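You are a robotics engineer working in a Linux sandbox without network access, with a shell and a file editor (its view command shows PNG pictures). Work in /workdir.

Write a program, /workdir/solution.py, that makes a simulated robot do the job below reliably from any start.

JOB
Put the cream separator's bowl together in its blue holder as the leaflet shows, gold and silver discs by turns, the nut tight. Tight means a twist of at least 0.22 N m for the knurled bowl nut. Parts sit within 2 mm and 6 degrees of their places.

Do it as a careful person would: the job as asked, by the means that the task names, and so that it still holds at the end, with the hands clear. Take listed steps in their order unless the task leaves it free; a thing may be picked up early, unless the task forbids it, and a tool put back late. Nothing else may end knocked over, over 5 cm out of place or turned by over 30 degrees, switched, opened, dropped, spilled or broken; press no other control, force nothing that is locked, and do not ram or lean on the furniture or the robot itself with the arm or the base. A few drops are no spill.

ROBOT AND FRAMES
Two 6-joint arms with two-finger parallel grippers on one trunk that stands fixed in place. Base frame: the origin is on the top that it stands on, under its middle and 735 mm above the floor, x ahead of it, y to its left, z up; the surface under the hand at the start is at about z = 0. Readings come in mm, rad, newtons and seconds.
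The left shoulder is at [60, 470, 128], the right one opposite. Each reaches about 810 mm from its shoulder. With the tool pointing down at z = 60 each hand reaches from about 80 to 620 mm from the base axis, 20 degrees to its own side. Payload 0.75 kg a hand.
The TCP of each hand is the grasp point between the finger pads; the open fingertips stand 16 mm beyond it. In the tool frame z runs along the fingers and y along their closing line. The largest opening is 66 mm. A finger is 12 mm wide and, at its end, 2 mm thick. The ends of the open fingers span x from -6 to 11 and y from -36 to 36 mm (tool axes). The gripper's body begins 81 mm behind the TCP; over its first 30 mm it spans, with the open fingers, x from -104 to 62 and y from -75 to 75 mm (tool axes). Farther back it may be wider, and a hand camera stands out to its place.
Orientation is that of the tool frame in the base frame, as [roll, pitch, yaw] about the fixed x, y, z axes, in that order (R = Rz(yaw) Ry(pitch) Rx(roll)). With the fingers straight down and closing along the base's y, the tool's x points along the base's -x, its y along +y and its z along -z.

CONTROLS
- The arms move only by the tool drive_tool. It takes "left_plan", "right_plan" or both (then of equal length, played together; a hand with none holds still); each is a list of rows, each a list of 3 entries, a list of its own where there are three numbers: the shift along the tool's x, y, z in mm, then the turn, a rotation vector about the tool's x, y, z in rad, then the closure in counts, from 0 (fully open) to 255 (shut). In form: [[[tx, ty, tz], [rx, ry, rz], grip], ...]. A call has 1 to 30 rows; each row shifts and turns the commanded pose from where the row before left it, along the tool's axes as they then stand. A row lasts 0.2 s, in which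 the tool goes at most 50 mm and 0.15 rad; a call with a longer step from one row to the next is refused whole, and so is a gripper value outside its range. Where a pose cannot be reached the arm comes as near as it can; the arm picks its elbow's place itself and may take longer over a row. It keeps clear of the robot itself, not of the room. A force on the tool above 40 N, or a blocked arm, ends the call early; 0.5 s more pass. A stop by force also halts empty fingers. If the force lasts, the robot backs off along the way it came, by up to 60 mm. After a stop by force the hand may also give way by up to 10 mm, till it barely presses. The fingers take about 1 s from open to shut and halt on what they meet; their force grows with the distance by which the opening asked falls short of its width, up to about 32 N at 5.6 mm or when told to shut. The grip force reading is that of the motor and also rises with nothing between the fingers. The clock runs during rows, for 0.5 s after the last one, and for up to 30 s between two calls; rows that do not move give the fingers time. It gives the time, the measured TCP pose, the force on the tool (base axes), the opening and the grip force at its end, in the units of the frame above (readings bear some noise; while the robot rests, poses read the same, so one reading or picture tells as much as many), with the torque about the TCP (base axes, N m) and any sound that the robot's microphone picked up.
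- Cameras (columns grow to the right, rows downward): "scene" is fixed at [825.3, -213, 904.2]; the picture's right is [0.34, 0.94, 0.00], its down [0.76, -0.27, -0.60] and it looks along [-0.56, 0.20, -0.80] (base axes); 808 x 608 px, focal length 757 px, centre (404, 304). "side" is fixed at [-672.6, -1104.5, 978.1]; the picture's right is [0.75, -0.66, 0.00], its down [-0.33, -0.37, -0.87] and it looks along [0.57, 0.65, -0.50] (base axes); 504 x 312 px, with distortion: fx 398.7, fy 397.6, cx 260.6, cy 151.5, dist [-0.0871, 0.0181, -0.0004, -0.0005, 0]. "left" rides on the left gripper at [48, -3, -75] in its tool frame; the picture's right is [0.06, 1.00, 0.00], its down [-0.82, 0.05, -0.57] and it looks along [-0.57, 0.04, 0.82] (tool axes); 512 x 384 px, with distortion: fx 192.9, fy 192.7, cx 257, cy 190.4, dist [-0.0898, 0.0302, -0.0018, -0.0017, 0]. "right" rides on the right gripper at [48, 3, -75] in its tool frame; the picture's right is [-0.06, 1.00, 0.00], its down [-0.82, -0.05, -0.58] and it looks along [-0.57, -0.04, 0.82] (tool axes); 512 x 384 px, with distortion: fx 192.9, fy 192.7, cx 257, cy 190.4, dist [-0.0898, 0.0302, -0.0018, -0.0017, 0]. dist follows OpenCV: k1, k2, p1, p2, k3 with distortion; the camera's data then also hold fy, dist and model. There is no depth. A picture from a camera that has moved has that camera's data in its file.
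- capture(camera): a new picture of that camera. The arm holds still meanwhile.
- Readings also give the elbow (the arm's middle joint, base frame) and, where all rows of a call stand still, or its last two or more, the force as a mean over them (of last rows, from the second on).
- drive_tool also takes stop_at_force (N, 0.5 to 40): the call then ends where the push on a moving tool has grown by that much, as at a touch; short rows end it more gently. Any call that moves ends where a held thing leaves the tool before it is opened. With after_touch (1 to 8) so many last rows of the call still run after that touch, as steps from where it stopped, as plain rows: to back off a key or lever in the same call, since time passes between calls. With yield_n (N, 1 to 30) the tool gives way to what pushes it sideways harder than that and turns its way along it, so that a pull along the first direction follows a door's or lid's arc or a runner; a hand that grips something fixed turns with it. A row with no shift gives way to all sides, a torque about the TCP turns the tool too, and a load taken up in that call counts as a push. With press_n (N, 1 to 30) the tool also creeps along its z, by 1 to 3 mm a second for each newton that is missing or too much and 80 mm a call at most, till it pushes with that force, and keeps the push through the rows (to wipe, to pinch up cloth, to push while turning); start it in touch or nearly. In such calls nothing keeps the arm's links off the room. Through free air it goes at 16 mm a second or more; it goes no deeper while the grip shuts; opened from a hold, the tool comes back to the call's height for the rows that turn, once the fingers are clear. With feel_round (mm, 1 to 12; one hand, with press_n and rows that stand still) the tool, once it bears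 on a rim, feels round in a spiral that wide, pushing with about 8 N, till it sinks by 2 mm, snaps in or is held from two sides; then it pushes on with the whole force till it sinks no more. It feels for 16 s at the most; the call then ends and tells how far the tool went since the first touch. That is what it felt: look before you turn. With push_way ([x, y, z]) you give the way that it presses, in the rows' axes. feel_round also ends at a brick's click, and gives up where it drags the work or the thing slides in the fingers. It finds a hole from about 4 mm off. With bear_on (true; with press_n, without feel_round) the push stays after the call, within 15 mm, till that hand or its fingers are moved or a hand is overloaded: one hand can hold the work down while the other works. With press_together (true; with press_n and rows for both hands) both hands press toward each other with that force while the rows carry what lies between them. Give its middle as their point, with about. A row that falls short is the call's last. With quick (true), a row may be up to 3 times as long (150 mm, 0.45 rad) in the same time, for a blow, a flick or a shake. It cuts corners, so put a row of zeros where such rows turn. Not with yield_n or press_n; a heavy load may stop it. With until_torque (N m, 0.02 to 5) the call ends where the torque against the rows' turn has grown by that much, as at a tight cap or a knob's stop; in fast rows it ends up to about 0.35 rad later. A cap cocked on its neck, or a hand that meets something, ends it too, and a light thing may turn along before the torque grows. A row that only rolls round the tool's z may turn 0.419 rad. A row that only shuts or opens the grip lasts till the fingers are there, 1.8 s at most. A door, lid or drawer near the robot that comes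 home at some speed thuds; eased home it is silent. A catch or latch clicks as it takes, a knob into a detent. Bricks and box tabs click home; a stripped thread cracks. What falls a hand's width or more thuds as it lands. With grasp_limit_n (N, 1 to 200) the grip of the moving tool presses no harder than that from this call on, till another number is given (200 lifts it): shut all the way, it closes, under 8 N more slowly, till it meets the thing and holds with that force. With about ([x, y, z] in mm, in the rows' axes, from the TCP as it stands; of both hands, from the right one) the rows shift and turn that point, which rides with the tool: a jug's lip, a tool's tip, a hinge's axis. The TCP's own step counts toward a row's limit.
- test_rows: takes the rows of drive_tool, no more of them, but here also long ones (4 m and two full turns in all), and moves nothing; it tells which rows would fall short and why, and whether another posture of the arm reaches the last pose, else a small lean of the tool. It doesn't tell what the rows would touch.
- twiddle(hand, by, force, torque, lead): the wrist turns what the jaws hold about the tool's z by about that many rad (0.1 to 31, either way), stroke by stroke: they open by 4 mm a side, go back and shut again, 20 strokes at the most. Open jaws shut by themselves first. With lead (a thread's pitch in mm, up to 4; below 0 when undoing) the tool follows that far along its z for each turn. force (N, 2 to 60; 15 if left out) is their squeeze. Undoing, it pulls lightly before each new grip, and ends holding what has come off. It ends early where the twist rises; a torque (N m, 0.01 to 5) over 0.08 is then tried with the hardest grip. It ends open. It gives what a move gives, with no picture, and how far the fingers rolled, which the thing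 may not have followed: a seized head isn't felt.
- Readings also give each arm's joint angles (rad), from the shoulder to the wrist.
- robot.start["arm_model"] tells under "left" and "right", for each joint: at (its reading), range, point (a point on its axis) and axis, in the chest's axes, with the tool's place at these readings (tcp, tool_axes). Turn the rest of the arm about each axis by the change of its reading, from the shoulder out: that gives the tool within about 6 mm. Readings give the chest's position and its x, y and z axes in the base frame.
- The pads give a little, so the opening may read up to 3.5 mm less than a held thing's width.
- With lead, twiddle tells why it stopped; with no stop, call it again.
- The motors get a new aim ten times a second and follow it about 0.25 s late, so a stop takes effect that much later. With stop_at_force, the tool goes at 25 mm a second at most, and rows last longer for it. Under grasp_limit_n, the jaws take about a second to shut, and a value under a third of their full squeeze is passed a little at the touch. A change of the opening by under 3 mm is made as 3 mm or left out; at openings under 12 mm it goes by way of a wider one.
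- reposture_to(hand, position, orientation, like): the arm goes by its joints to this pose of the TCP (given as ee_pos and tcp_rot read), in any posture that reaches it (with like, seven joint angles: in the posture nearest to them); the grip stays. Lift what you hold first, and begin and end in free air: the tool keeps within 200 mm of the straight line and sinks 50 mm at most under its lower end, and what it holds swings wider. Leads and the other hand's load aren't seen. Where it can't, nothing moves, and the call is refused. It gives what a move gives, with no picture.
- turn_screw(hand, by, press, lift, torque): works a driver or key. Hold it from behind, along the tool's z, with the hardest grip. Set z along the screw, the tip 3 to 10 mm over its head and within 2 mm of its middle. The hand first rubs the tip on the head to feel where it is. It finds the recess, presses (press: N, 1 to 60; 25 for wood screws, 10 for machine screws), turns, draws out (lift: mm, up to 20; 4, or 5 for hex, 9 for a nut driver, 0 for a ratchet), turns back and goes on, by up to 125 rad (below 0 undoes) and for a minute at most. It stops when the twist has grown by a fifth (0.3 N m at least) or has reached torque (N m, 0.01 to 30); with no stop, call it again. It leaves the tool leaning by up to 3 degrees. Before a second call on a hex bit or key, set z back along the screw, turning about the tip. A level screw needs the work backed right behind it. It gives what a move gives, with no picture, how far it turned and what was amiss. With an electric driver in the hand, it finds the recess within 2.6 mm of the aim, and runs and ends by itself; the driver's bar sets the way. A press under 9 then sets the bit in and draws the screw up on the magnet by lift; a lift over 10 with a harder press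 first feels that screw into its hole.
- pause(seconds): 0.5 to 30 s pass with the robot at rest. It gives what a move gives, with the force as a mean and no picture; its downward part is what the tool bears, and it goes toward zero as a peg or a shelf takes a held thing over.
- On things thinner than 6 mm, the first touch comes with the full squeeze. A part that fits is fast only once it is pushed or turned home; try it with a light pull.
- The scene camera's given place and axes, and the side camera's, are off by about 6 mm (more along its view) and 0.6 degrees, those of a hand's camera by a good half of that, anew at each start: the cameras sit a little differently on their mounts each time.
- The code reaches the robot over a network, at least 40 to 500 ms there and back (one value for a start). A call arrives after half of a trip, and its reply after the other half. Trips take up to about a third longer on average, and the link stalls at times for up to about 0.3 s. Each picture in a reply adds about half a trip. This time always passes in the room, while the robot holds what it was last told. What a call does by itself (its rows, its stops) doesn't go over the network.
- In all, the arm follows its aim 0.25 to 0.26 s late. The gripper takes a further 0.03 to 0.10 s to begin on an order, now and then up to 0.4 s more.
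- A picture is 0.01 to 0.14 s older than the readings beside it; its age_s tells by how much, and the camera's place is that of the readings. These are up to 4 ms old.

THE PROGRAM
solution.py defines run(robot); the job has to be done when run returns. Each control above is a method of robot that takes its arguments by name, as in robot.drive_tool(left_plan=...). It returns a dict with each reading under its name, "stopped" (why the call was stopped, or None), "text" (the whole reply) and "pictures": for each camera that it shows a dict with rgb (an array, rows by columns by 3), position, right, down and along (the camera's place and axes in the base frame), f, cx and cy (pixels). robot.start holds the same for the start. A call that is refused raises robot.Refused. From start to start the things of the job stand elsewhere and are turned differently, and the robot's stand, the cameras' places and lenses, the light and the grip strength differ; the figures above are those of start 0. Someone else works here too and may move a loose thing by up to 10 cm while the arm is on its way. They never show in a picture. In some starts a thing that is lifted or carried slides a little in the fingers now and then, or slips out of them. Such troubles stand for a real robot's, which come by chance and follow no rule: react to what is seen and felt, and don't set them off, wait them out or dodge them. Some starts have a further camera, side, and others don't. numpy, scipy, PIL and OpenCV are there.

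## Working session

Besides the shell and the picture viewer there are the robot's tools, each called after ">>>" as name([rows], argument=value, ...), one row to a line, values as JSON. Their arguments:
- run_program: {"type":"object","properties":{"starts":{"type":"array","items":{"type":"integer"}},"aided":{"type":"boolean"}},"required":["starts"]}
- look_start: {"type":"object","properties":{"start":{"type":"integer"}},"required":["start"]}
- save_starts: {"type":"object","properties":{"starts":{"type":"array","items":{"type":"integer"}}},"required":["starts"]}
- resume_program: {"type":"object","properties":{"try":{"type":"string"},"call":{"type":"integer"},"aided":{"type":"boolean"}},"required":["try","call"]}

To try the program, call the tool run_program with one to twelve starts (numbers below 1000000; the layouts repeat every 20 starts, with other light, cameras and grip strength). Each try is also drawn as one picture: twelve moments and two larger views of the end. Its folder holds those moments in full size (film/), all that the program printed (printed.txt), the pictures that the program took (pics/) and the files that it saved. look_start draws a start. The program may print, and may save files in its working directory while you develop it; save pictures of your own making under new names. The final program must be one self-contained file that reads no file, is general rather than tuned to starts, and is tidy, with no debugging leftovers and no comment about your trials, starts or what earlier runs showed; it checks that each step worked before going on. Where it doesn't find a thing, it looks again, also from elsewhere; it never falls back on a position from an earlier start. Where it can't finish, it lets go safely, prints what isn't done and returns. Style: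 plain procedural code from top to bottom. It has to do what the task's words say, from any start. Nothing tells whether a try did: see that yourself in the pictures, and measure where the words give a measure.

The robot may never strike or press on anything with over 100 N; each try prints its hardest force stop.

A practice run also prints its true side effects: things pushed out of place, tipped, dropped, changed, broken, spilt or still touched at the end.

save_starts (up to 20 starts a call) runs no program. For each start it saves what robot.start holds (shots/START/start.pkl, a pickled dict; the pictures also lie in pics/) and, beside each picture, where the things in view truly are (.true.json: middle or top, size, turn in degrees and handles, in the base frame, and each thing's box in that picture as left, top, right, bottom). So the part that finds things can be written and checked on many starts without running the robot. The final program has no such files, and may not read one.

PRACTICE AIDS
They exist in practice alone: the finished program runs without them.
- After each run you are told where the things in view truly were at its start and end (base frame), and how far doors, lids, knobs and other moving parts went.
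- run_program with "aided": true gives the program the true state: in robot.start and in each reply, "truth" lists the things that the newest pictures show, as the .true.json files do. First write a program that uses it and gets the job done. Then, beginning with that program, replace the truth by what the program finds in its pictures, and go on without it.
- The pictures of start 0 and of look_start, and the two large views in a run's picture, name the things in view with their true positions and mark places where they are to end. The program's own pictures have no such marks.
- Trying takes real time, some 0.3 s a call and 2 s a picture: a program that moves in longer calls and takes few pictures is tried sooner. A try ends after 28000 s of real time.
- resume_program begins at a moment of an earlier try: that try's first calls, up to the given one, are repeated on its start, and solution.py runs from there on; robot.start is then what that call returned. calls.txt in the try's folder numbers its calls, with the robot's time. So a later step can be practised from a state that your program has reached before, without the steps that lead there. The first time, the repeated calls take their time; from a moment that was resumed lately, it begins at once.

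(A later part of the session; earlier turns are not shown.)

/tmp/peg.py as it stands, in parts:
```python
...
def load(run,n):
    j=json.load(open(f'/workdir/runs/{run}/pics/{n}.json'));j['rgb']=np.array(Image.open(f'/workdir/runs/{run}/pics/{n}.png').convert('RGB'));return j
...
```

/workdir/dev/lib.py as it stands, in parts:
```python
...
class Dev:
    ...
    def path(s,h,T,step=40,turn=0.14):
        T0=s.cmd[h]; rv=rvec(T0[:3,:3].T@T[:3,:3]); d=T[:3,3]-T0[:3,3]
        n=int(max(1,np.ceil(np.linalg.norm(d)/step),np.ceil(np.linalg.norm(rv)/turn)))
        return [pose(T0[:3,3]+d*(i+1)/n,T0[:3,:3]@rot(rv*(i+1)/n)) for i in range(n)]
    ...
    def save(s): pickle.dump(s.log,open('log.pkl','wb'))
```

View /workdir/runs/055_start205/film.png

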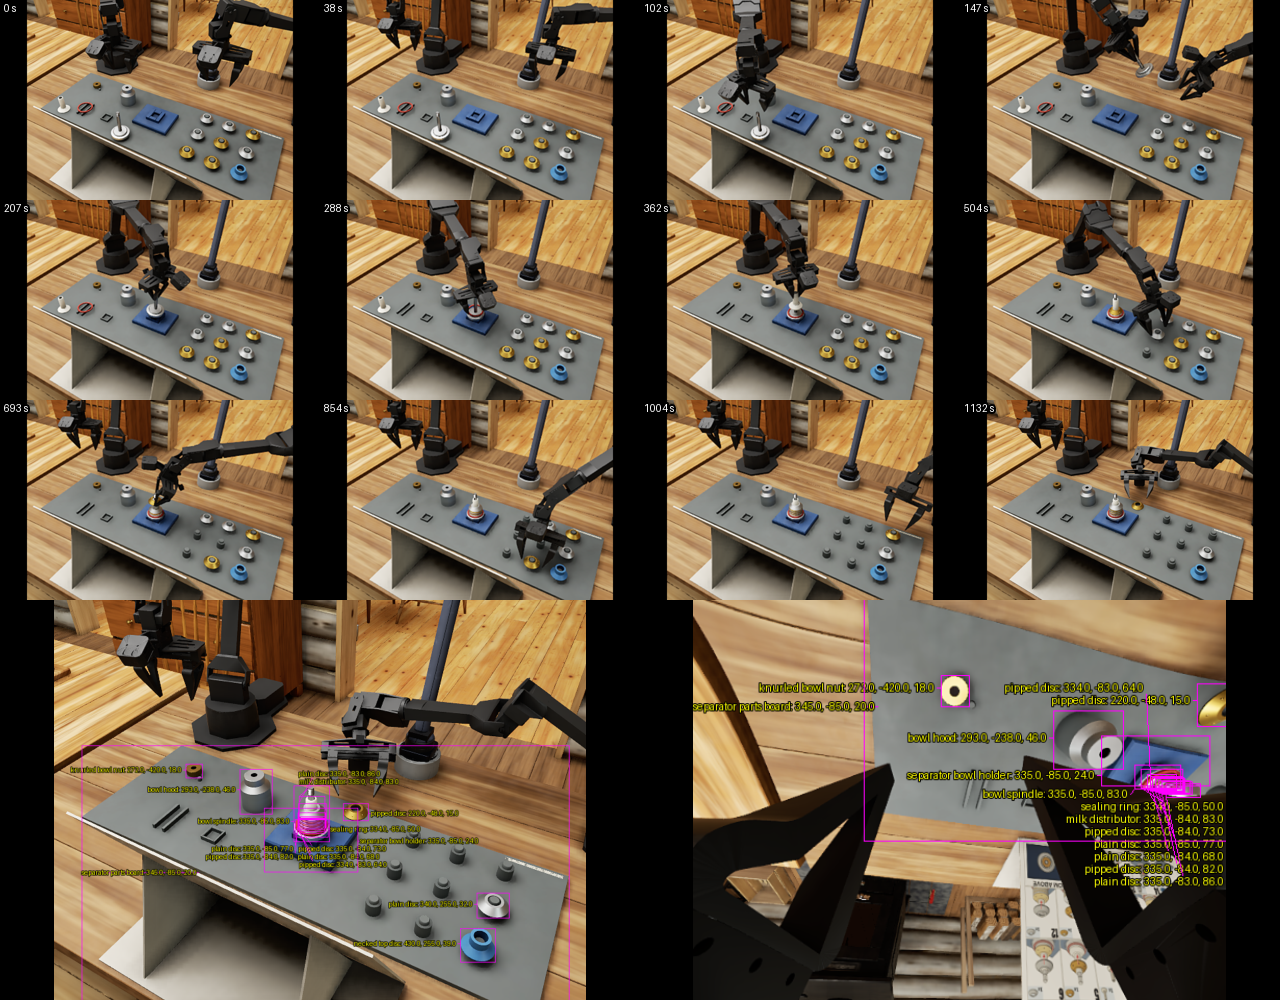

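```bash
cd /workdir; cmp solution.py dev/solution_055.py && echo same; python3 - <<'P'
import glob,os,json
key=lambda f:int(os.path.basename(f).split('_')[0])
fs=[f for f in sorted(glob.glob('runs/055_start205/pics/*.json'),key=key) if key(f)>520]
for f in fs:
    d=json.load(open(f));print(os.path.basename(f)[:-5],[round(x) for x in d['position']],'along',[round(x,2) for x in d['along']],'right',[round(x,2) for x in d['right']])
print(list(d))
P
tail -45 runs/055_start205/calls.txt | tr '\n' ';'
```

```text
same
525_left [290, -8, 156] along [0.45, -0.85, -0.28] right [0.88, 0.48, -0.05]
541_left [290, -8, 140] along [0.44, -0.85, -0.29] right [0.88, 0.48, -0.05]
543_left [263, 250, 132] along [-0.11, -0.9, -0.42] right [0.99, -0.12, -0.01]
545_left [262, 251, 107] along [-0.1, -0.89, -0.45] right [0.99, -0.11, -0.01]
555_left [259, 248, 109] along [-0.11, -0.88, -0.46] right [0.99, -0.11, -0.02]
557_left [292, -17, 226] along [0.42, -0.79, -0.45] right [0.87, 0.49, -0.05]
559_left [292, -18, 200] along [0.42, -0.79, -0.45] right [0.87, 0.49, -0.04]
568_left [292, -15, 172] along [0.42, -0.79, -0.44] right [0.87, 0.49, -0.05]
593_left [290, -9, 157] along [0.43, -0.79, -0.44] right [0.87, 0.49, -0.05]
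596_left [163, 266, 128] along [0.88, -0.16, -0.45] right [0.14, 0.99, -0.08]
598_left [164, 267, 106] along [0.87, -0.14, -0.47] right [0.13, 0.99, -0.06]
610_left [166, 266, 120] along [0.87, -0.16, -0.47] right [0.15, 0.99, -0.06]
627_left [154, 356, 272] along [0.41, -0.42, -0.81] right [0.7, 0.71, -0.02]
629_left [169, 254, 273] along [0.58, -0.02, -0.81] right [-0.01, 1.0, -0.03]
631_left [233, 264, 270] along [0.42, -0.42, -0.8] right [0.7, 0.72, -0.01]
633_left [252, 334, 275] along [0.0, -0.6, -0.8] right [1.0, -0.01, 0.01]
635_left [272, 396, 71] along [-0.14, -0.99, 0.02] right [0.99, -0.14, -0.05]
637_left [272, 393, 52] along [-0.14, -0.99, 0.01] right [0.99, -0.14, -0.06]
647_left [270, 395, 51] along [-0.15, -0.99, 0.01] right [0.99, -0.15, -0.06]
650_left [176, -62, 151] along [0.45, 0.13, -0.88] right [0.39, -0.92, 0.06]
['position', 'right', 'down', 'along', 'f', 'cx', 'cy', 'fy', 'dist', 'model', 'age_s']
558 1032.4 s drive_tool;559 1034.1 s drive_tool;560 1035.7 s drive_tool;561 1037.4 s drive_tool;562 1039.0 s drive_tool;563 1040.7 s drive_tool;564 1042.4 s drive_tool;565 1044.0 s drive_tool;566 1045.7 s drive_tool;567 1048.2 s drive_tool;568 1052.4 s drive_tool;569 1055.3 s drive_tool;570 1057.7 s pause;571 1060.5 s drive_tool;572 1063.8 s drive_tool;573 1064.2 s capture;574 1067.2 s drive_tool;575 1067.6 s capture;576 1070.7 s drive_tool;577 1071.0 s capture;578 1074.1 s drive_tool;579 1074.4 s capture;580 1087.5 s drive_tool;581 1087.8 s capture;582 1090.2 s drive_tool;583 1090.6 s capture;584 1092.6 s drive_tool;585 1094.2 s drive_tool;586 1095.9 s drive_tool;587 1097.5 s drive_tool;588 1099.2 s drive_tool;589 1100.5 s drive_tool;590 1102.7 s drive_tool;591 1105.6 s drive_tool;592 1108.2 s drive_tool;593 1108.6 s capture;594 1118.2 s drive_tool;595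 1118.5 s capture;596 1120.6 s drive_tool;597 1122.3 s drive_tool;598 1123.9 s drive_tool;599 1125.6 s drive_tool;600 1127.0 s drive_tool;601 1129.3 s drive_tool;602 1131.8 s drive_tool;
```

```bash
cd /workdir; cat > solution.py <<'P'
import pickle
def run(robot):
    s={k:v for k,v in robot.start.items() if k!="pictures"}
    pickle.dump(s,open("state.pkl","wb"))
    for k in ("left_joint angles","left_ee_pos","left_tcp_rot","left_width"): print(k,s[k])
P
```

```text
(no output)
```

>>> resume_program(try="055_start205", call=602)

```text
start 205: the program ran to its end; ended at 1132 s after 0 calls; force stops 0; side effects: none; picture: runs/056_start205/film.png
truly, at the start (base frame, mm): bowl spindle middle [461.0, -156.0, 64.0], turned 102.0 degrees; sealing ring middle [415.0, -360.0, 22.0], turned -90.0 degrees; milk distributor middle [455.0, -437.0, 39.0], turned 125.0 degrees; pipped disc middle [340.0, 170.0, 32.0], turned -90.0 degrees; plain disc middle [250.0, 85.0, 32.0], turned -90.0 degrees; pipped disc middle [250.0, 255.0, 32.0], turned -90.0 degrees; plain disc middle [340.0, 85.0, 32.0], turned -90.0 degrees; pipped disc middle [430.0, 170.0, 32.0], turned -90.0 degrees; plain disc middle [340.0, 255.0, 32.0], turned -90.0 degrees; pipped disc middle [430.0, 85.0, 32.0], turned -90.0 degrees; plain disc middle [250.0, 170.0, 32.0], turned -90.0 degrees; necked top disc middle [430.0, 255.0, 39.0], turned -90.0 degrees; bowl hood middle [293.0, -238.0, 46.0], turned -56.0 degrees; knurled bowl nut middle [272.0, -420.0, 18.0], turned -143.0 degrees; separator bowl holder middle [335.0, -85.0, 24.0], turned -90.0 degrees; separator parts board middle [345.0, -85.0, 20.0], turned -90.0 degrees
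truly, at the end (base frame, mm): bowl spindle middle [335.0, -85.0, 83.0], turned 180.0 degrees; sealing ring middle [334.0, -85.0, 50.0], turned -126.0 degrees; milk distributor middle [335.0, -84.0, 83.0], turned -177.0 degrees; pipped disc middle [335.0, -84.0, 73.0], turned -77.0 degrees; plain disc middle [335.0, -85.0, 77.0], turned -107.0 degrees; pipped disc middle [220.0, -48.0, 15.0], turned -172.0 degrees; plain disc middle [335.0, -84.0, 68.0], turned -100.0 degrees; pipped disc middle [335.0, -84.0, 82.0], turned -155.0 degrees; plain disc middle [340.0, 255.0, 32.0], turned -90.0 degrees; pipped disc middle [334.0, -83.0, 64.0], turned -107.0 degrees; plain disc middle [335.0, -83.0, 86.0], turned -50.0 degrees; necked top disc middle [430.0, 255.0, 39.0], turned -90.0 degrees; bowl hood middle [293.0, -238.0, 46.0], turned -56.0 degrees; knurled bowl nut middle [272.0, -420.0, 18.0], turned -143.0 degrees; separator bowl holder middle [335.0, -85.0, 24.0], turned -90.0 degrees; separator parts board middle [345.0, -85.0, 20.0], turned -90.0 degrees
left_joint angles [1.585, 1.107, 0.0, 0.646, -1.023, 1.838, -1.229]
left_ee_pos [217.0, -52.1, 65.3]
left_tcp_rot [-3.121, -1.108, 0.365]
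left_width 65.8
```

```bash
cd /workdir; cp dev/solution_055.py solution.py; ls -d runs/056*
```

```text
runs/056_start205
```

```bash
cd /workdir && cmp solution.py dev/solution_055.py && echo same; wc -l solution.py; ls runs | tail -15; ls runs/055_start200 runs/055_start200/film
```

```text
same
1910 solution.py
052_start198
052_start199
053_start199
054_start199
055_start200
055_start201
055_start202
055_start203
055_start204
055_start205
055_start206
055_start207
055_start208
055_start209
056_start205
runs/055_start200:
calls.txt
film
film.png
pics
printed.txt
solution.py

runs/055_start200/film:
00_0s.png
01_39s.png
02_106s.png
03_154s.png
04_219s.png
05_308s.png
06_476s.png
07_652s.png
08_850s.png
09_999s.png
10_1168s.png
11_1319s.png
```

```bash
cd /workdir && cat dev/parts/c_motion.py
```

```text
# ---------------------------------------------------------------- room for the hand

def skin(kind):
    corners = np.array(PROFILES[kind], float)
    rims = np.vstack([np.linspace(a, b, 2 + int(norm(b - a) / 8)) for a, b in zip(corners, corners[1:])])
    foot = [rectangle(FOOT_HALF, FOOT_HALF, FOOT_CHAMFER / 2, 6.0)] if kind == "spindle" else []
    return np.vstack([circle(radius, height)[::2] for radius, height in rims] + foot)[:, :3]


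def things_in(cell, without=None):
    return [(part["kind"], part["frame"]) for part in cell["parts"] if part is not without]


def is_over(fixture, place, margin=0.0):
    return np.all(np.abs(place[:2] - fixture[:2]) < np.maximum(fixture[2:4], 10) + margin)


def obstacles(cell, without=None):
    """Points on the trunk and on all that the board bears, but for one part and the fixture that it stands on."""
    points = [rectangle(*block, 6.0)[:, :3] for block in HOLDER_BLOCKS]
    trunk = cell["arms"][0]["stand"]
    points += [carry(trunk, rectangle(TRUNK_HALF, TRUNK_HALF, z, 30.0)[:, :3]) for z in range(30, 300, 40)]
    for fixture in FIXTURES:
        if without is None or without["frame"][2, 3] > 30 or not is_over(fixture, without["frame"][:3, 3]):
            points.append(rectangle(*fixture[2:], 6.0)[:, :3] + [*fixture[:2], 0])
    return np.vstack(points + [carry(frame, skin(kind)) for kind, frame in things_in(cell, without)])


def hand_boxes(width):
    fingers = [np.sort(finger_points(FINGER_BOXES, width, side), axis=1) for side in (-1, 1)]
    return np.vstack(fingers + [BODY_BOXES])


def hand_corners(hand, width):
    return carry(hand, np.vstack([grid(*box.T) for box in hand_boxes(width)]))


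def floor_under(points, margin=0.0):
    """The height of the table, the board or the holder under each point; each is taken smaller by the margin."""
    heights = BOARD_TOP * np.all(np.abs(points[:, :2] - BOARD_MIDDLE) < BOARD_HALF - margin, axis=1)
    for half_x, half_y, top in HOLDER_BLOCKS:
        heights[np.all(np.abs(points[:, :2]) + margin < [half_x, half_y], axis=1)] = top
    return heights


def floor_gap(points, margin=0.0):
    return (points[:, 2] - floor_under(points, margin)).min()


def room_for(hand, width, points):
    """How far the hand at this pose is from the points and from the leaflet."""
    boxes, points = hand_boxes(width)[:, :, None], carry(inv(hand), points)
    gaps = np.maximum(np.maximum(boxes[:, 0] - points, points - boxes[:, 1]), 0)
    x, y, z = hand_corners(hand, width).T
    to_leaflet = np.maximum(LEAFLET_FOOT + LEAFLET_SLOPE * z - x, np.abs(y) - LEAFLET_HALF)
    return min(norm(gaps, axis=2).min(), to_leaflet.min())


# ---------------------------------------------------------------- moving

def play(cell, arm, rows, **options):
    """Runs rows, and sees that they ran as meant and that the hand still has its load. Gives the last reply."""
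    for first in range(0, len(rows), 30):
        before = hand_at(arm)
        reply = cell["robot"].drive_tool(**{arm["name"] + "_plan": rows[first:first + 30]}, **options)
        take_readings(arm, reply)
        if reply["stopped"]:
            take_readings(arm, cell["robot"].pause(seconds=1.5))
            arm["lag"] = np.zeros(6)
        part = arm["held"]
        if part and arm["width"] < 0.72 * part["grip"][1]:
            part["frame"], arm["held"] = (hand_at(arm) if reply["stopped"] else before) @ part["in hand"], None
            raise forget(cell, part, "is not in the hand")
        if reply["stopped"] and not ("until_torque" in options and "torque" in reply["stopped"]):
            raise Trouble(f"the {arm['name']} hand was stopped")
    return reply


def drive(cell, arm, path, pace):
    """Moves through these joint angles, leading each joint by the play that its friction gives it."""
    lag, aims = arm["lag"], [arm["q"] + arm["lag"]]
    for before, after in zip([arm["q"]] + path, path):
        lag = np.where(np.abs(after - before) > JOINT_STILL, np.sign(after - before) * arm["play"], lag)
        aims.append(after + lag)
    frames = [forward(arm, q)[0] for q in aims]
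    steps = np.array([twist_of(inv(a) @ b) for a, b in zip(frames, frames[1:])])
    lengths = np.r_[0, np.cumsum(np.maximum(norm(steps[:, :3], axis=1) / pace, norm(steps[:, 3:], axis=1) / 0.13))]
    count = int(np.ceil(lengths[-1] + min(2, lengths[-1]) + 1e-6))
    shares = np.minimum(np.minimum(np.arange(count, 0, -1), np.arange(1, count + 1)), 3)
    marks = np.r_[0, np.cumsum(shares)] / shares.sum() * lengths[-1]
    frames = [forward(arm, q)[0] for q in np.array([np.interp(marks, lengths, q) for q in np.transpose(aims)]).T]
    steps = [twist_of(inv(a) @ b).tolist() for a, b in zip(frames, frames[1:])]
    rows = [[step[:3], step[3:], arm["grip"]] for step in steps + [[0.0] * 6]]
    play(cell, arm, rows)
    arm["lag"] = np.clip(aims[-1] - arm["q"], -arm["play"], arm["play"])


def ease(cell, arm, shift, pace=4.0):
    """Shifts the hand without turning it, which the arm does more smoothly. Learns the first joint's play."""
    q, lag, play_now = arm["q"], arm["lag"], arm["play"][0]
    goal = joints_for(arm, pose(shift) @ hand_at(arm), q)
    if goal is None:
        raise Trouble(f"the {arm['name']} hand cannot reach its goal")
    swing = goal[0] - q[0]
    lead = np.sign(swing) * play_now - lag[0] if abs(swing) > 2 * JOINT_STILL[0] else 0.0
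    step = carry(inv(forward(arm, q)[0]), forward(arm, goal + lead * np.eye(6)[0])[0][:3, 3])
    aim = inverse(arm, forward(arm, q + lag)[0] @ pose(step), q)
    count = 1 + int(norm(step) / pace)
    rows = [[(step / count).tolist(), [0, 0, 0], arm["grip"]]] * count + [[[0, 0, 0], [0, 0, 0], arm["grip"]]]
    if aim is None:
        raise Trouble(f"the {arm['name']} hand cannot reach its goal")
    play(cell, arm, rows)
    arm["lag"] = aim - arm["q"]
    behind, moved = np.sign(swing) * arm["lag"][0], np.sign(swing) * (arm["q"][0] - q[0])
    if lead and (moved > 0.001 or behind > play_now):
        if abs(lead) > play_now:
            arm["play"][0] = np.clip(play_now + 0.4 * (behind - play_now), 0.002, 0.01)
        arm["lag"][0] = np.sign(swing) * arm["play"][0]
    arm["lag"][0] = np.clip(arm["lag"][0], -arm["play"][0], arm["play"][0])


def drop_if_stuck(arm, shift):
    """How far a shift lowers the hand if the shoulder, having to turn back for it, stays where it is."""
    jacobian = forward(arm, arm["q"])[1]
    change = np.linalg.lstsq(jacobian, np.r_[shift, 0, 0, 0], rcond=None)[0]
    change[1] *= change[1] * arm["lag"][1] > 0
    return -jacobian[2] @ change


def sink(cell, arm, way_to_goal, up=UP, stride=3.0, slack=0.2, give=10.0):
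    """Comes down a line in short steps and steers as it goes, till it is there or something holds the hand up.

    The arm's joints keep turning one way all the while, so their friction does not throw the hand aside.
    """
    gains, least_push = [], arm["push"]
    while len(gains) < 60:
        way, before = way_to_goal(), hand_at(arm)[:3, 3]
        depth = -way @ up
        if depth < 0.7:
            return
        step, aside = min(depth, stride), way + depth * up
        aside *= 0.8 * max(0, 1 - slack / (norm(aside) + 1e-9))
        outward = turn(heading_to(arm, before) * UP) @ [1.0, 0, 0]
        excess = aside @ outward - np.clip(aside @ outward, -0.5 * step, 0.35 * step)
        shift = aside - excess * outward - step * up
        share = max(0.5, min(1, min(depth + 0.7, 1.5 * stride) / max(drop_if_stuck(arm, shift), 1e-6)))
        ease(cell, arm, share * shift, 2.0)
        gains.append((share * step, (before - hand_at(arm)[:3, 3]) @ up))
        asked, made = np.sum(gains[-6:], axis=0)
        least_push = min(least_push, arm["push"])
        bears = arm["push"] > least_push + 10 and gains[-1][1] < 0.4 * gains[-1][0]
        note("   .", way_to_goal(), arm["push"] - least_push, share)
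        if bears or asked - made > give or (len(gains) > 5 and made < 0.5):
            return


def straight(arm, start, goal, q):
    """Joint angles along a straight line, the hand turning the way that its wrist allows."""
    rolls = [wrapped(heading_of(end) - heading_to(arm, end[:3, 3])) for end in (start, goal)]
    first, last = [heading_to(arm, end[:3, 3]) + roll for end, roll in zip((start, goal), rolls)]
    lean = turn(-first * UP) @ start[:3, :3]
    change = turn_of(lean.T @ turn(-last * UP) @ goal[:3, :3])
    count = 1 + int(max(norm(goal[:3, 3] - start[:3, 3]) / 8, abs(last - first) / 0.05, norm(change) / 0.05))
    path = []
    for t in np.arange(1, count + 1) / count:
        axes = turn((first + t * (last - first)) * UP) @ lean @ turn(t * change)
        q = joints_for(arm, pose(start[:3, 3] + t * (goal[:3, 3] - start[:3, 3]), axes), q)
        if q is None:
            return None
        path.append(q)
    return path


def path_through(arm, frames):
    path = [arm["q"]]
    for start, goal in zip([hand_at(arm)] + frames, frames):
        piece = straight(arm, start, goal, path[-1])
        if piece is None:
            return None
        path += piece
    return path[1:]


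def move(cell, arm, goal, pace=20.0):
    path = path_through(arm, [goal])
    if path is None:
        raise Trouble(f"the {arm['name']} hand cannot reach its goal")
    drive(cell, arm, path, pace)


def lowest_point(arm, hand):
    points = [hand_corners(hand, arm["width"])]
    if arm["held"]:
        points.append(carry(hand @ arm["held"]["in hand"], skin(arm["held"]["kind"])))
    return np.vstack(points)[:, 2].min()


def within_reach(arm, hand):
    """The pose itself, or else the nearest one toward the shoulder that the arm reaches."""
    inward = turn(heading_to(arm, hand[:3, 3]) * UP) @ [-1.0, 0, 0]
    for back in range(0, 200, 10):
        if posture_for(arm, raised(pose(back * inward) @ hand, 4)) is not None:
            return pose(back * inward) @ hand
    return hand


def above(arm, hand):
    """The pose over this one from which the hand and its load pass over everything."""
    return within_reach(arm, raised(hand, max(0, TRAVEL_HEIGHT - lowest_point(arm, hand))))


def route(arm, goal):
    """The joint angles up, across and down to the goal, or None if there is no such way."""
    corners = [above(arm, hand_at(arm)), above(arm, goal), goal]
    return path_through(arm, corners) or path_through(arm, [corners[0], above(arm, rest_pose(arm))] + corners[1:])


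def travel(cell, arm, goal):
    path = route(arm, goal)
    if path is None:
        raise Trouble(f"the {arm['name']} hand has no way to its goal")
    drive(cell, arm, path, 28.0 if arm["held"] else 45.0)


def rest_pose(arm):
    shoulder = shoulder_of(arm)
    place = np.array([shoulder[0] + 230, shoulder[1] - np.sign(shoulder[1]) * 60, 220])
    return pose(place, hand_axes(heading_to(arm, place), 0.0))


def rest(cell, arm):
    if norm(hand_at(arm)[:3, 3] - rest_pose(arm)[:3, 3]) > 30:
        travel(cell, arm, rest_pose(arm))


def open_to(cell, arm, width, **options):
    """Moves the fingers. The joints are slackened first, or the fingers' shake would let them slip on."""
    q, lag = arm["q"], arm["lag"]
    change = -0.7 * np.r_[lag[:3], 0, -lag[1] - lag[2], 0]
    step = carry(inv(forward(arm, q + lag)[0]), forward(arm, q + lag + change)[0][:3, 3])
    rows = [[(step / 2).tolist(), [0, 0, 0], arm["grip"]]] * 2 + [[[0, 0, 0], [0, 0, 0], arm["grip"]]]
    arm["grip"] = int(np.clip(round(255 * (1 - width / FULL_OPENING)), 0, 255))
    play(cell, arm, rows + [[[0, 0, 0], [0, 0, 0], arm["grip"]]] * 3, **options)
    arm["lag"] = np.clip(lag + change + q - arm["q"], -arm["play"], arm["play"])
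    note("  shake", forward(arm, arm["q"])[0][:3, 3] - forward(arm, q)[0][:3, 3], lag[:3] * 1000, arm["width"])
```

```bash
cd /workdir && python3 - <<'E'
from PIL import Image, ImageDraw
import glob
runs=[f"runs/055_start{n}" for n in range(200,210)]
ims=[]
for r in runs:
    f=sorted(glob.glob(r+"/film/*.png"))[-1]
    im=Image.open(f).convert("RGB"); print(f, im.size)
    ims.append((r,im))
w,h=ims[0][1].size
s=480/w
W,H=480,int(h*s)
out=Image.new("RGB",(W*4,H*3))
for i,(r,im) in enumerate(ims):
    im=im.resize((W,H),Image.LANCZOS); ImageDraw.Draw(im).text((4,4),r[-3:],fill=(255,0,0))
    out.paste(im,((i%4)*W,(i//4)*H))
out.save("dev/ends.png"); print(out.size)
E
```

```text
runs/055_start200/film/11_1319s.png (640, 400)
runs/055_start201/film/11_1191s.png (640, 400)
runs/055_start202/film/11_1369s.png (640, 400)
runs/055_start203/film/11_1458s.png (640, 400)
runs/055_start204/film/11_1198s.png (640, 400)
runs/055_start205/film/11_1132s.png (640, 400)
runs/055_start206/film/11_1365s.png (640, 400)
runs/055_start207/film/11_1445s.png (640, 400)
runs/055_start208/film/11_1286s.png (640, 400)
runs/055_start209/film/11_1477s.png (640, 400)
(1920, 900)
```

View /workdir/dev/ends.png

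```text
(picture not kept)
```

```bash
cd /workdir && cat dev/parts/a_head.py
```

```text
"""Puts a cream separator's bowl together in its blue holder.

Lengths are in mm. The working frame has its origin on the table top under the holder's socket and
its axes along the parts board. Each arm is calibrated against that board through its hand camera,
and each part is measured in that camera before it is gripped, in the hand, and on its seat.
"""
import cv2
import numpy as np
from scipy.spatial.transform import Rotation

inv = np.linalg.inv
norm = np.linalg.norm
UP = np.array([0.0, 0.0, 1.0])
TOOL_DOWN = np.diag([-1.0, 1.0, -1.0])

# Half sections of the round parts, as (radius, height) from the underside round to the bore.
PROFILES = {
    "spindle": [(0, 11), (32.9, 11), (32.9, 19.1), (24.6, 19.1), (24.6, 23.4), (22.5, 25.1), (5.8, 25.1),
                (5.8, 107.5), (5, 109.2), (0, 109.2)],
    "ring": [(25, 0.7), (30, 0.7), (30, 4.7), (25, 4.7)],
    "distributor": [(6.1, 0), (24.2, 0), (24.2, 3.8), (14, 13.2), (10, 13.2), (10, 58.6), (9.1, 60.4), (6.1, 60.4)],
    "disc": [(15.4, 7.6), (25, 0), (25, 1.6), (15.1, 12.1), (10.3, 12.1), (10.9, 7.6)],
    "top disc": [(15.4, 7.6), (25, 0), (25, 1.9), (14.9, 12), (14.9, 26.1), (10.2, 26.1), (10.9, 7.6)],
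    "hood": [(6.1, 0), (30.5, 0), (30.5, 48.8), (20.1, 58.5), (20.1, 74.7), (6.1, 74.7)],
    "nut": [(5.8, 0), (10, 0), (10, 4), (16.4, 4), (16.4, 17.2), (5.8, 17.2)],
    "peg": [(0, 9), (12, 9), (12, 33), (7.5, 33), (7.5, 42), (0, 42)],
}
# The corners of a profile whose circles show as clear edges, and those by which a part is sought.
CREASES = {"spindle": (1, 2, 3, 4, 8), "ring": (1, 2, 3), "distributor": (2, 4, 6, 7), "disc": (2, 3, 4),
           "top disc": (2, 3, 4, 5), "hood": (1, 2, 3, 4, 5), "nut": (3, 4, 5)}
UNDERSIDE_CREASES = {"disc": (0, 1, 5), "top disc": (0, 1, 6), "nut": (0, 1), "distributor": (1,)}
MARKS = {"ring": [(2, 3)], "top disc": [(2, 4, 5)], "spindle": [(2, 4)], "hood": [(4, 5)], "disc": [(2, 3, 4)],
         "distributor": [(2,), (6, 7)], "nut": [(4, 5)]}
FACES = {"ring": (2, 3), "top disc": (2, 3), "spindle": (2, 3), "hood": (4, 5), "disc": (2, 3),
         "distributor": (2, 3), "nut": (4, 5)}
NAMES = {("ring", "red"): "ring", ("top disc", "blue"): "top disc", ("spindle", "silver"): "spindle",
         ("hood", "silver"): "hood", ("disc", "gold"): "gold disc", ("disc", "silver"): "silver disc",
         ("distributor", "silver"): "distributor", ("nut", "gold"): "nut", ("nut", "silver"): "nut"}
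KINDS = {name: kind for (kind, _), name in NAMES.items()}
STANDING_HEIGHTS = {"ring": (19.0, 9.0), "top disc": (26.0, 9.0), "disc": (26.0, 9.0)}
# How far from upright a part can come to lie: propped on something, on its side, or upside down.
TOPPLED_LEANS = {"spindle": (0.47, 1.87), "ring": (0.55,), "distributor": (1.81,), "disc": (0.7, 0.95, 2.65, np.pi),
                 "top disc": (0.7, 0.95, 1.97, 2.7, np.pi), "hood": (1.57, 1.94), "nut": (0.55, 1.57, np.pi)}
TOPPLED, UPSIDE_DOWN, CLEAR_FIT = 0.45, 2.4, 0.68
# The leans at which a part is let go, and the tilts of a grip by which one that is upside down can be turned over.
RELEASE_LEANS, TURNING_TILTS = (0.0, 0.35, 0.7, 0.9, 1.05, 1.16), (2.16, 2.24)

# How a part is held: the height on it, its width there, the place on the pads (tool x and z), the squeeze.
GRIPS = {"spindle": (72, 12, 3.5, 6, 30), "ring": (2.7, 28, 3.5, 11.5, 8), "distributor": (45, 20, 3.5, 9, 20),
         "disc": (1, 50, 3.5, 12.5, 15), "top disc": (21, 30, 3.5, 11, 20), "hood": (68, 40, 3.5, 10, 25),
         "nut": (11.5, 33, 0.0, 8.5, 25)}
UPSIDE_DOWN_GRIPS = {"top disc": GRIPS["disc"], "nut": (6.5, 33, 3.5, 12, 25)}
MOST_TILTS = {"nut": 0.01, "ring": 0.33}
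# The tool axis along which a grip has to be true, or a disc is levered off its peg and the nut turns off centre.
FINE_AIMS = {"disc": (0, 1, 0), "nut": (1, 0, 0)}
# The leaflet's steps: the part, and the height of its seat over the spindle's foot.
STEPS = [("spindle", 0.0), ("ring", 19.0), ("distributor", 24.7)]
STEPS += [(("gold disc", "silver disc")[k % 2], 30.2 + 4.47 * k) for k in range(8)]
STEPS += [("top disc", 66.0), ("hood", 23.8), ("nut", 98.5)]
# Heights over the spindle's foot: where a part first comes near something, and where it meets its fit.
ENTRIES = {"spindle": (11, 11), "ring": (95, 30), "distributor": (109, 109), "disc": (100, 76.5),
           "top disc": (100, 76.5), "hood": (70, 40), "nut": (109, 109)}
MOUTHS = {"disc": 9.0, "top disc": 9.0, "hood": 69.0}
FOOT_HALF, FOOT_HEIGHT, FOOT_CHAMFER, SPINDLE_STEP = 12.0, 11.0, 1.5, 25.1
# The nut: where it meets its thread, the wrist's stroke, the fingers' place and opening, the twists in N m.
THREAD_START, STROKE, NUT_OFFSET, NUT_RISE, NUT_CLEARANCE = 108.5, 5.3, 1.0, 2.5, 52.0
SNUG_TWIST, TIGHT_TWIST, AIMED_TWIST = 0.14, 0.22, 0.34

# The parts board, the holder on it, and the slope behind it where the leaflet stands.
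BOARD_TOP, SOCKET_TOP = 9.0, 39.0
BOARD_MIDDLE, BOARD_HALF = np.array([10.0, 0.0]), np.array([150.0, 440.0])
HOLDER_OUTLINES = [(55, 70, 23.5), (52, 67, 27.2), (26.5, 26.5, 39.2), (14.4, 14.4, 39.2)]
HOLDER_BLOCKS = HOLDER_OUTLINES[:3]
# The board's pegs, rails and nests: middle, half size and top.
RAILS = (80, -275, 36, 15, 19)
PEGS = [(x, y) for x in (-85, 5, 95) for y in (170, 255, 340)]
FIXTURES = [RAILS, (-50, -310, 4, 4, 17), (80, -170, 16.5, 16.5, 17)] + [(x, y, 11, 11, 42) for x, y in PEGS]
LEAFLET_FOOT, LEAFLET_SLOPE, LEAFLET_HALF, TRUNK_HALF = 190.0, 0.36, 240.0, 45.0
# Where an arm looks for the holder, in the base frame: x, the distance from the middle, the heading.
FIRST_LOOKS = [(355, 170, 0.0), (330, 200, -0.6), (290, 170, 0.9), (370, 260, -0.3)]
# Where an arm looks over its side of the board: x, the distance from the middle, the heading.
SURVEYS = [[(130, 240, 0.2), (60, 330, 0.0), (0, 200, 0.0), (-70, 320, 0.0), (-120, 200, -0.1)],
           [(100, 400, 0.5), (100, 150, 0.6), (-20, 130, 1.0), (-130, 110, 0.9), (-130, 280, -1.0), (20, 330, -1.2)],
           [(-40, 350, -2.0), (-70, 320, 2.7), (-100, 200, 2.7), (-110, 100, 2.3)]]

# Corners of a shut finger in the tool frame: both ends of its tip, its inner edge, its outer edge.
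FINGER = np.array([[8.4, 0.5, 16.9], [-1.2, 0.0, 15.6], [-20.1, 5.3, -35.1], [16.1, 19.5, -23.8]])
FINGER_OUTLINE = np.array([[8.4, 0.5, 16.9], [15, 17, -19], [15, 90, -19], [-30, 90, -60], [-30, 8, -62],
                           [-1.2, 0.0, 15.6]])
# Boxes round a shut finger and round the gripper's body, each by two opposite corners.
FINGER_BOXES = np.array([[[-6, 0, 6], [11, 5, 16.5]], [[-10, 0, -8], [13, 12, 6]], [[-18, 0, -26], [17, 22, -8]],
                         [[-26, 0, -44], [25, 30, -26]], [[-30, 0, -81], [25, 42, -44]]])
BODY_BOXES = np.array([[[-104, -75, -111], [62, 75, -81]], [[-115, -80, -240], [70, 80, -111]],
                       [[35, -20, -81], [62, 20, -65]]])
FULL_OPENING, FINGERTIP, PAD_GIVE = 66.0, 16.3, 0.6

JOINTS = [0, 1, 3, 4, 5, 6]
# How far each joint trails its aim, and the least turn that is worth asking of it.
JOINT_PLAY = np.array([5.5, 10, 7, 1.5, 2, 4]) / 1000
JOINT_STILL = np.array([0.3, 0.3, 0.4, 0.8, 0.8, 3]) / 1000
TRAVEL_HEIGHT = 150.0
# What is unknown about an arm: its joints' zeros, its stand's place and its camera's place.
ARM_SPREAD = np.array([0.025, 0.012, 0.015, 0.045, 0.04, 0.045, 20, 20, 4, 0.005, 0.005, 0.04,
                       2.5, 2.5, 4.5, 0.006, 0.006, 0.006])
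SIGHT_SPREAD = np.array([0.2, 0.2, 0.2, 0.001, 0.001, 0.001])


class Failure(Exception):
    """The job cannot be finished."""


class Trouble(Failure):
    """A step has gone amiss, and may be tried again."""


# ---------------------------------------------------------------- poses

def turn(vector):
    return cv2.Rodrigues(np.asarray(vector, float))[0]


def turn_of(matrix):
    return Rotation.from_matrix(matrix).as_rotvec()


def pose(place, axes=np.eye(3)):
    result = np.eye(4)
    result[:3, :3], result[:3, 3] = axes, place
    return result


def squared(axes):
    u, _, vt = np.linalg.svd(np.asarray(axes, float))
    return u @ vt


def twist(six):
    return pose(six[:3], turn(six[3:]))


def twist_of(frame):
    return np.r_[frame[:3, 3], turn_of(frame[:3, :3])]


def carry(frame, points):
    return points @ frame[:3, :3].T + frame[:3, 3]


def lean_of(frame):
    return np.arccos(np.clip(frame[2, 2], -1, 1))


def turn_between(a, b):
    axis = np.cross(a, b)
    return turn(axis / max(norm(axis), 1e-9) * np.arctan2(norm(axis), a @ b))


def hand_axes(heading, tilt):
    """Fingers down and leaning by tilt toward the heading, the camera on the other side."""
    return turn(heading * UP) @ turn([0, -tilt, 0]) @ TOOL_DOWN


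def heading_of(hand):
    return np.arctan2(-hand[0, 1], hand[1, 1])


def raised(frame, height):
    return pose(height * UP) @ frame


def wrapped(angle, period=2 * np.pi):
    return (angle + period / 2) % period - period / 2


def slopes(function, at, step=1e-3):
    base = function(at)
    return base, np.stack([(function(at + step * e) - base) / step for e in np.eye(len(at))], -1)


# ---------------------------------------------------------------- the arms' geometry

def given_camera(pic):
    return pose(pic["position"], squared(np.array([pic["right"], pic["down"], pic["along"]]).T))


def given_tool(reply, name):
    return pose(reply[name + "_ee_pos"], Rotation.from_euler("xyz", reply[name + "_tcp_rot"]).as_matrix())


def make_arm(start, name):
    model = start["arm_model"][name]
    chest = np.array([0, 0, start["chest position"][2]])
    axes = np.array(model["axis"])[JOINTS]
    mount = inv(given_tool(start, name)) @ given_camera(start["pictures"][name])
    arm = {"name": name, "at": np.array(model["at"])[JOINTS], "range": np.array(model["range"])[JOINTS],
           "axis": axes / norm(axes, axis=1)[:, None], "point": np.array(model["point"])[JOINTS] + chest,
           "home": pose(model["tcp"] + chest, squared(np.array(model["tool_axes"]).T)),
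           "mount": mount, "mount_errors": [], "lens": mount, "stand": np.eye(4), "shift": np.eye(4),
           "errors": np.zeros(len(ARM_SPREAD)), "doubt": np.eye(len(ARM_SPREAD)), "sights": [],
           "q": np.array(model["at"])[JOINTS], "lag": np.zeros(6), "play": JOINT_PLAY.copy(),
           "grip": 0, "held": None}
    take_readings(arm, start)
    return arm


def forward(arm, q):
    """The tool's pose as the robot reckons it, and how it changes with each joint."""
    frame, axes, points = np.eye(4), [], []
    for axis, point, angle in zip(arm["axis"], arm["point"], q - arm["at"]):
        axes.append(frame[:3, :3] @ axis)
        points.append(carry(frame, point))
        swing = turn(axis * angle)
        frame = frame @ pose(point - swing @ point, swing)
    frame = frame @ arm["home"]
    return frame, np.vstack([np.cross(axes, frame[:3, 3] - np.array(points)).T, np.array(axes).T])


def inverse(arm, goal, q):
    weights = np.array([1, 1, 1, 200, 200, 200.0])
    for _ in range(40):
        frame, jacobian = forward(arm, q)
        miss = weights * np.r_[goal[:3, 3] - frame[:3, 3], turn_of(goal[:3, :3] @ frame[:3, :3].T)]
        if norm(miss) < 0.005:
            return q
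        jacobian = jacobian * weights[:, None]
        step = np.linalg.solve(jacobian.T @ jacobian + np.eye(6), jacobian.T @ miss)
        q = q + step * min(1, 0.4 / np.abs(step).max())
    return None


def refine(arm, tool, angles):
    """Sets the arm's joint angles by the tool's pose, which is read more finely than they are."""
    refined = inverse(arm, tool, angles)
    arm["q"] = angles if refined is None else refined


def take_readings(arm, reply):
    arm["read"] = given_tool(reply, arm["name"])
    arm["width"], arm["push"] = reply[arm["name"] + "_width"], reply[arm["name"] + "_ft_force"][2]
    bias = twist(np.mean(arm["mount_errors"], axis=0)) if arm["mount_errors"] else np.eye(4)
    refine(arm, arm["read"] @ bias, np.array(reply[arm["name"] + "_joint angles"])[JOINTS])


def camera_at(arm, q, errors):
    e = errors * ARM_SPREAD
    return twist(e[6:12]) @ arm["stand"] @ forward(arm, q + e[:6])[0] @ arm["mount"] @ twist(e[12:])


def hand_at(arm, q=None):
    """Where the hand truly is, now or at these joint readings."""
    return arm["shift"] @ camera_at(arm, arm["q"] if q is None else q, arm["errors"]) @ inv(arm["lens"])


def with_calm_wrist(arm, q):
    """A nearly straight wrist would spin to lean the hand sideways, so it gives up that lean and keeps the place."""
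    roll = wrapped(q[3], np.pi) * np.clip((abs(q[4] * np.cos(q[3])) - 0.15) / 0.25, 0, 1)
    if abs(roll - q[3]) < 1e-6:
        return q
    place = forward(arm, q)[0][:3, 3]
    q = np.r_[q[:3], roll, q[4] * np.cos(q[3] - roll), wrapped(q[5] + q[3] - roll)]
    for _ in range(3):
        frame, jacobian = forward(arm, q)
        q[:3] += np.linalg.solve(jacobian[:3, :3], place - frame[:3, 3])
    return q


def joints_for(arm, hand, q, least_bend=0.25):
    """The joint readings at which the hand truly has this pose, or None if it is out of reach."""
    e = arm["errors"] * ARM_SPREAD
    camera = inv(arm["shift"] @ twist(e[6:12]) @ arm["stand"]) @ hand @ arm["lens"]
    q = inverse(arm, camera @ inv(arm["mount"] @ twist(e[12:])), q + e[:6])
    if q is None:
        return None
    q = with_calm_wrist(arm, q) - e[:6]
    inside = np.all(q > arm["range"][:, 0] + 0.05) and np.all(q < arm["range"][:, 1] - 0.05)
    return q if inside and q[2] > least_bend else None


def shoulder_of(arm):
    return carry(twist((arm["errors"] * ARM_SPREAD)[6:12]) @ arm["stand"], arm["point"][1])


def heading_to(arm, place):
    way = place[:2] - shoulder_of(arm)[:2]
    return np.arctan2(way[1], way[0])


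def posture_for(arm, hand):
    """Like joints_for, from a plain posture that points at the pose, and with some bend of the elbow to spare."""
    heading = heading_to(arm, hand[:3, 3])
    roll = wrapped(heading_of(hand) - heading)
    sign = arm["axis"][0, 2]
    return joints_for(arm, hand, np.array([sign * heading, 0.3, 1.2, 0.0, 1.5, -sign * roll]), 0.42)
```

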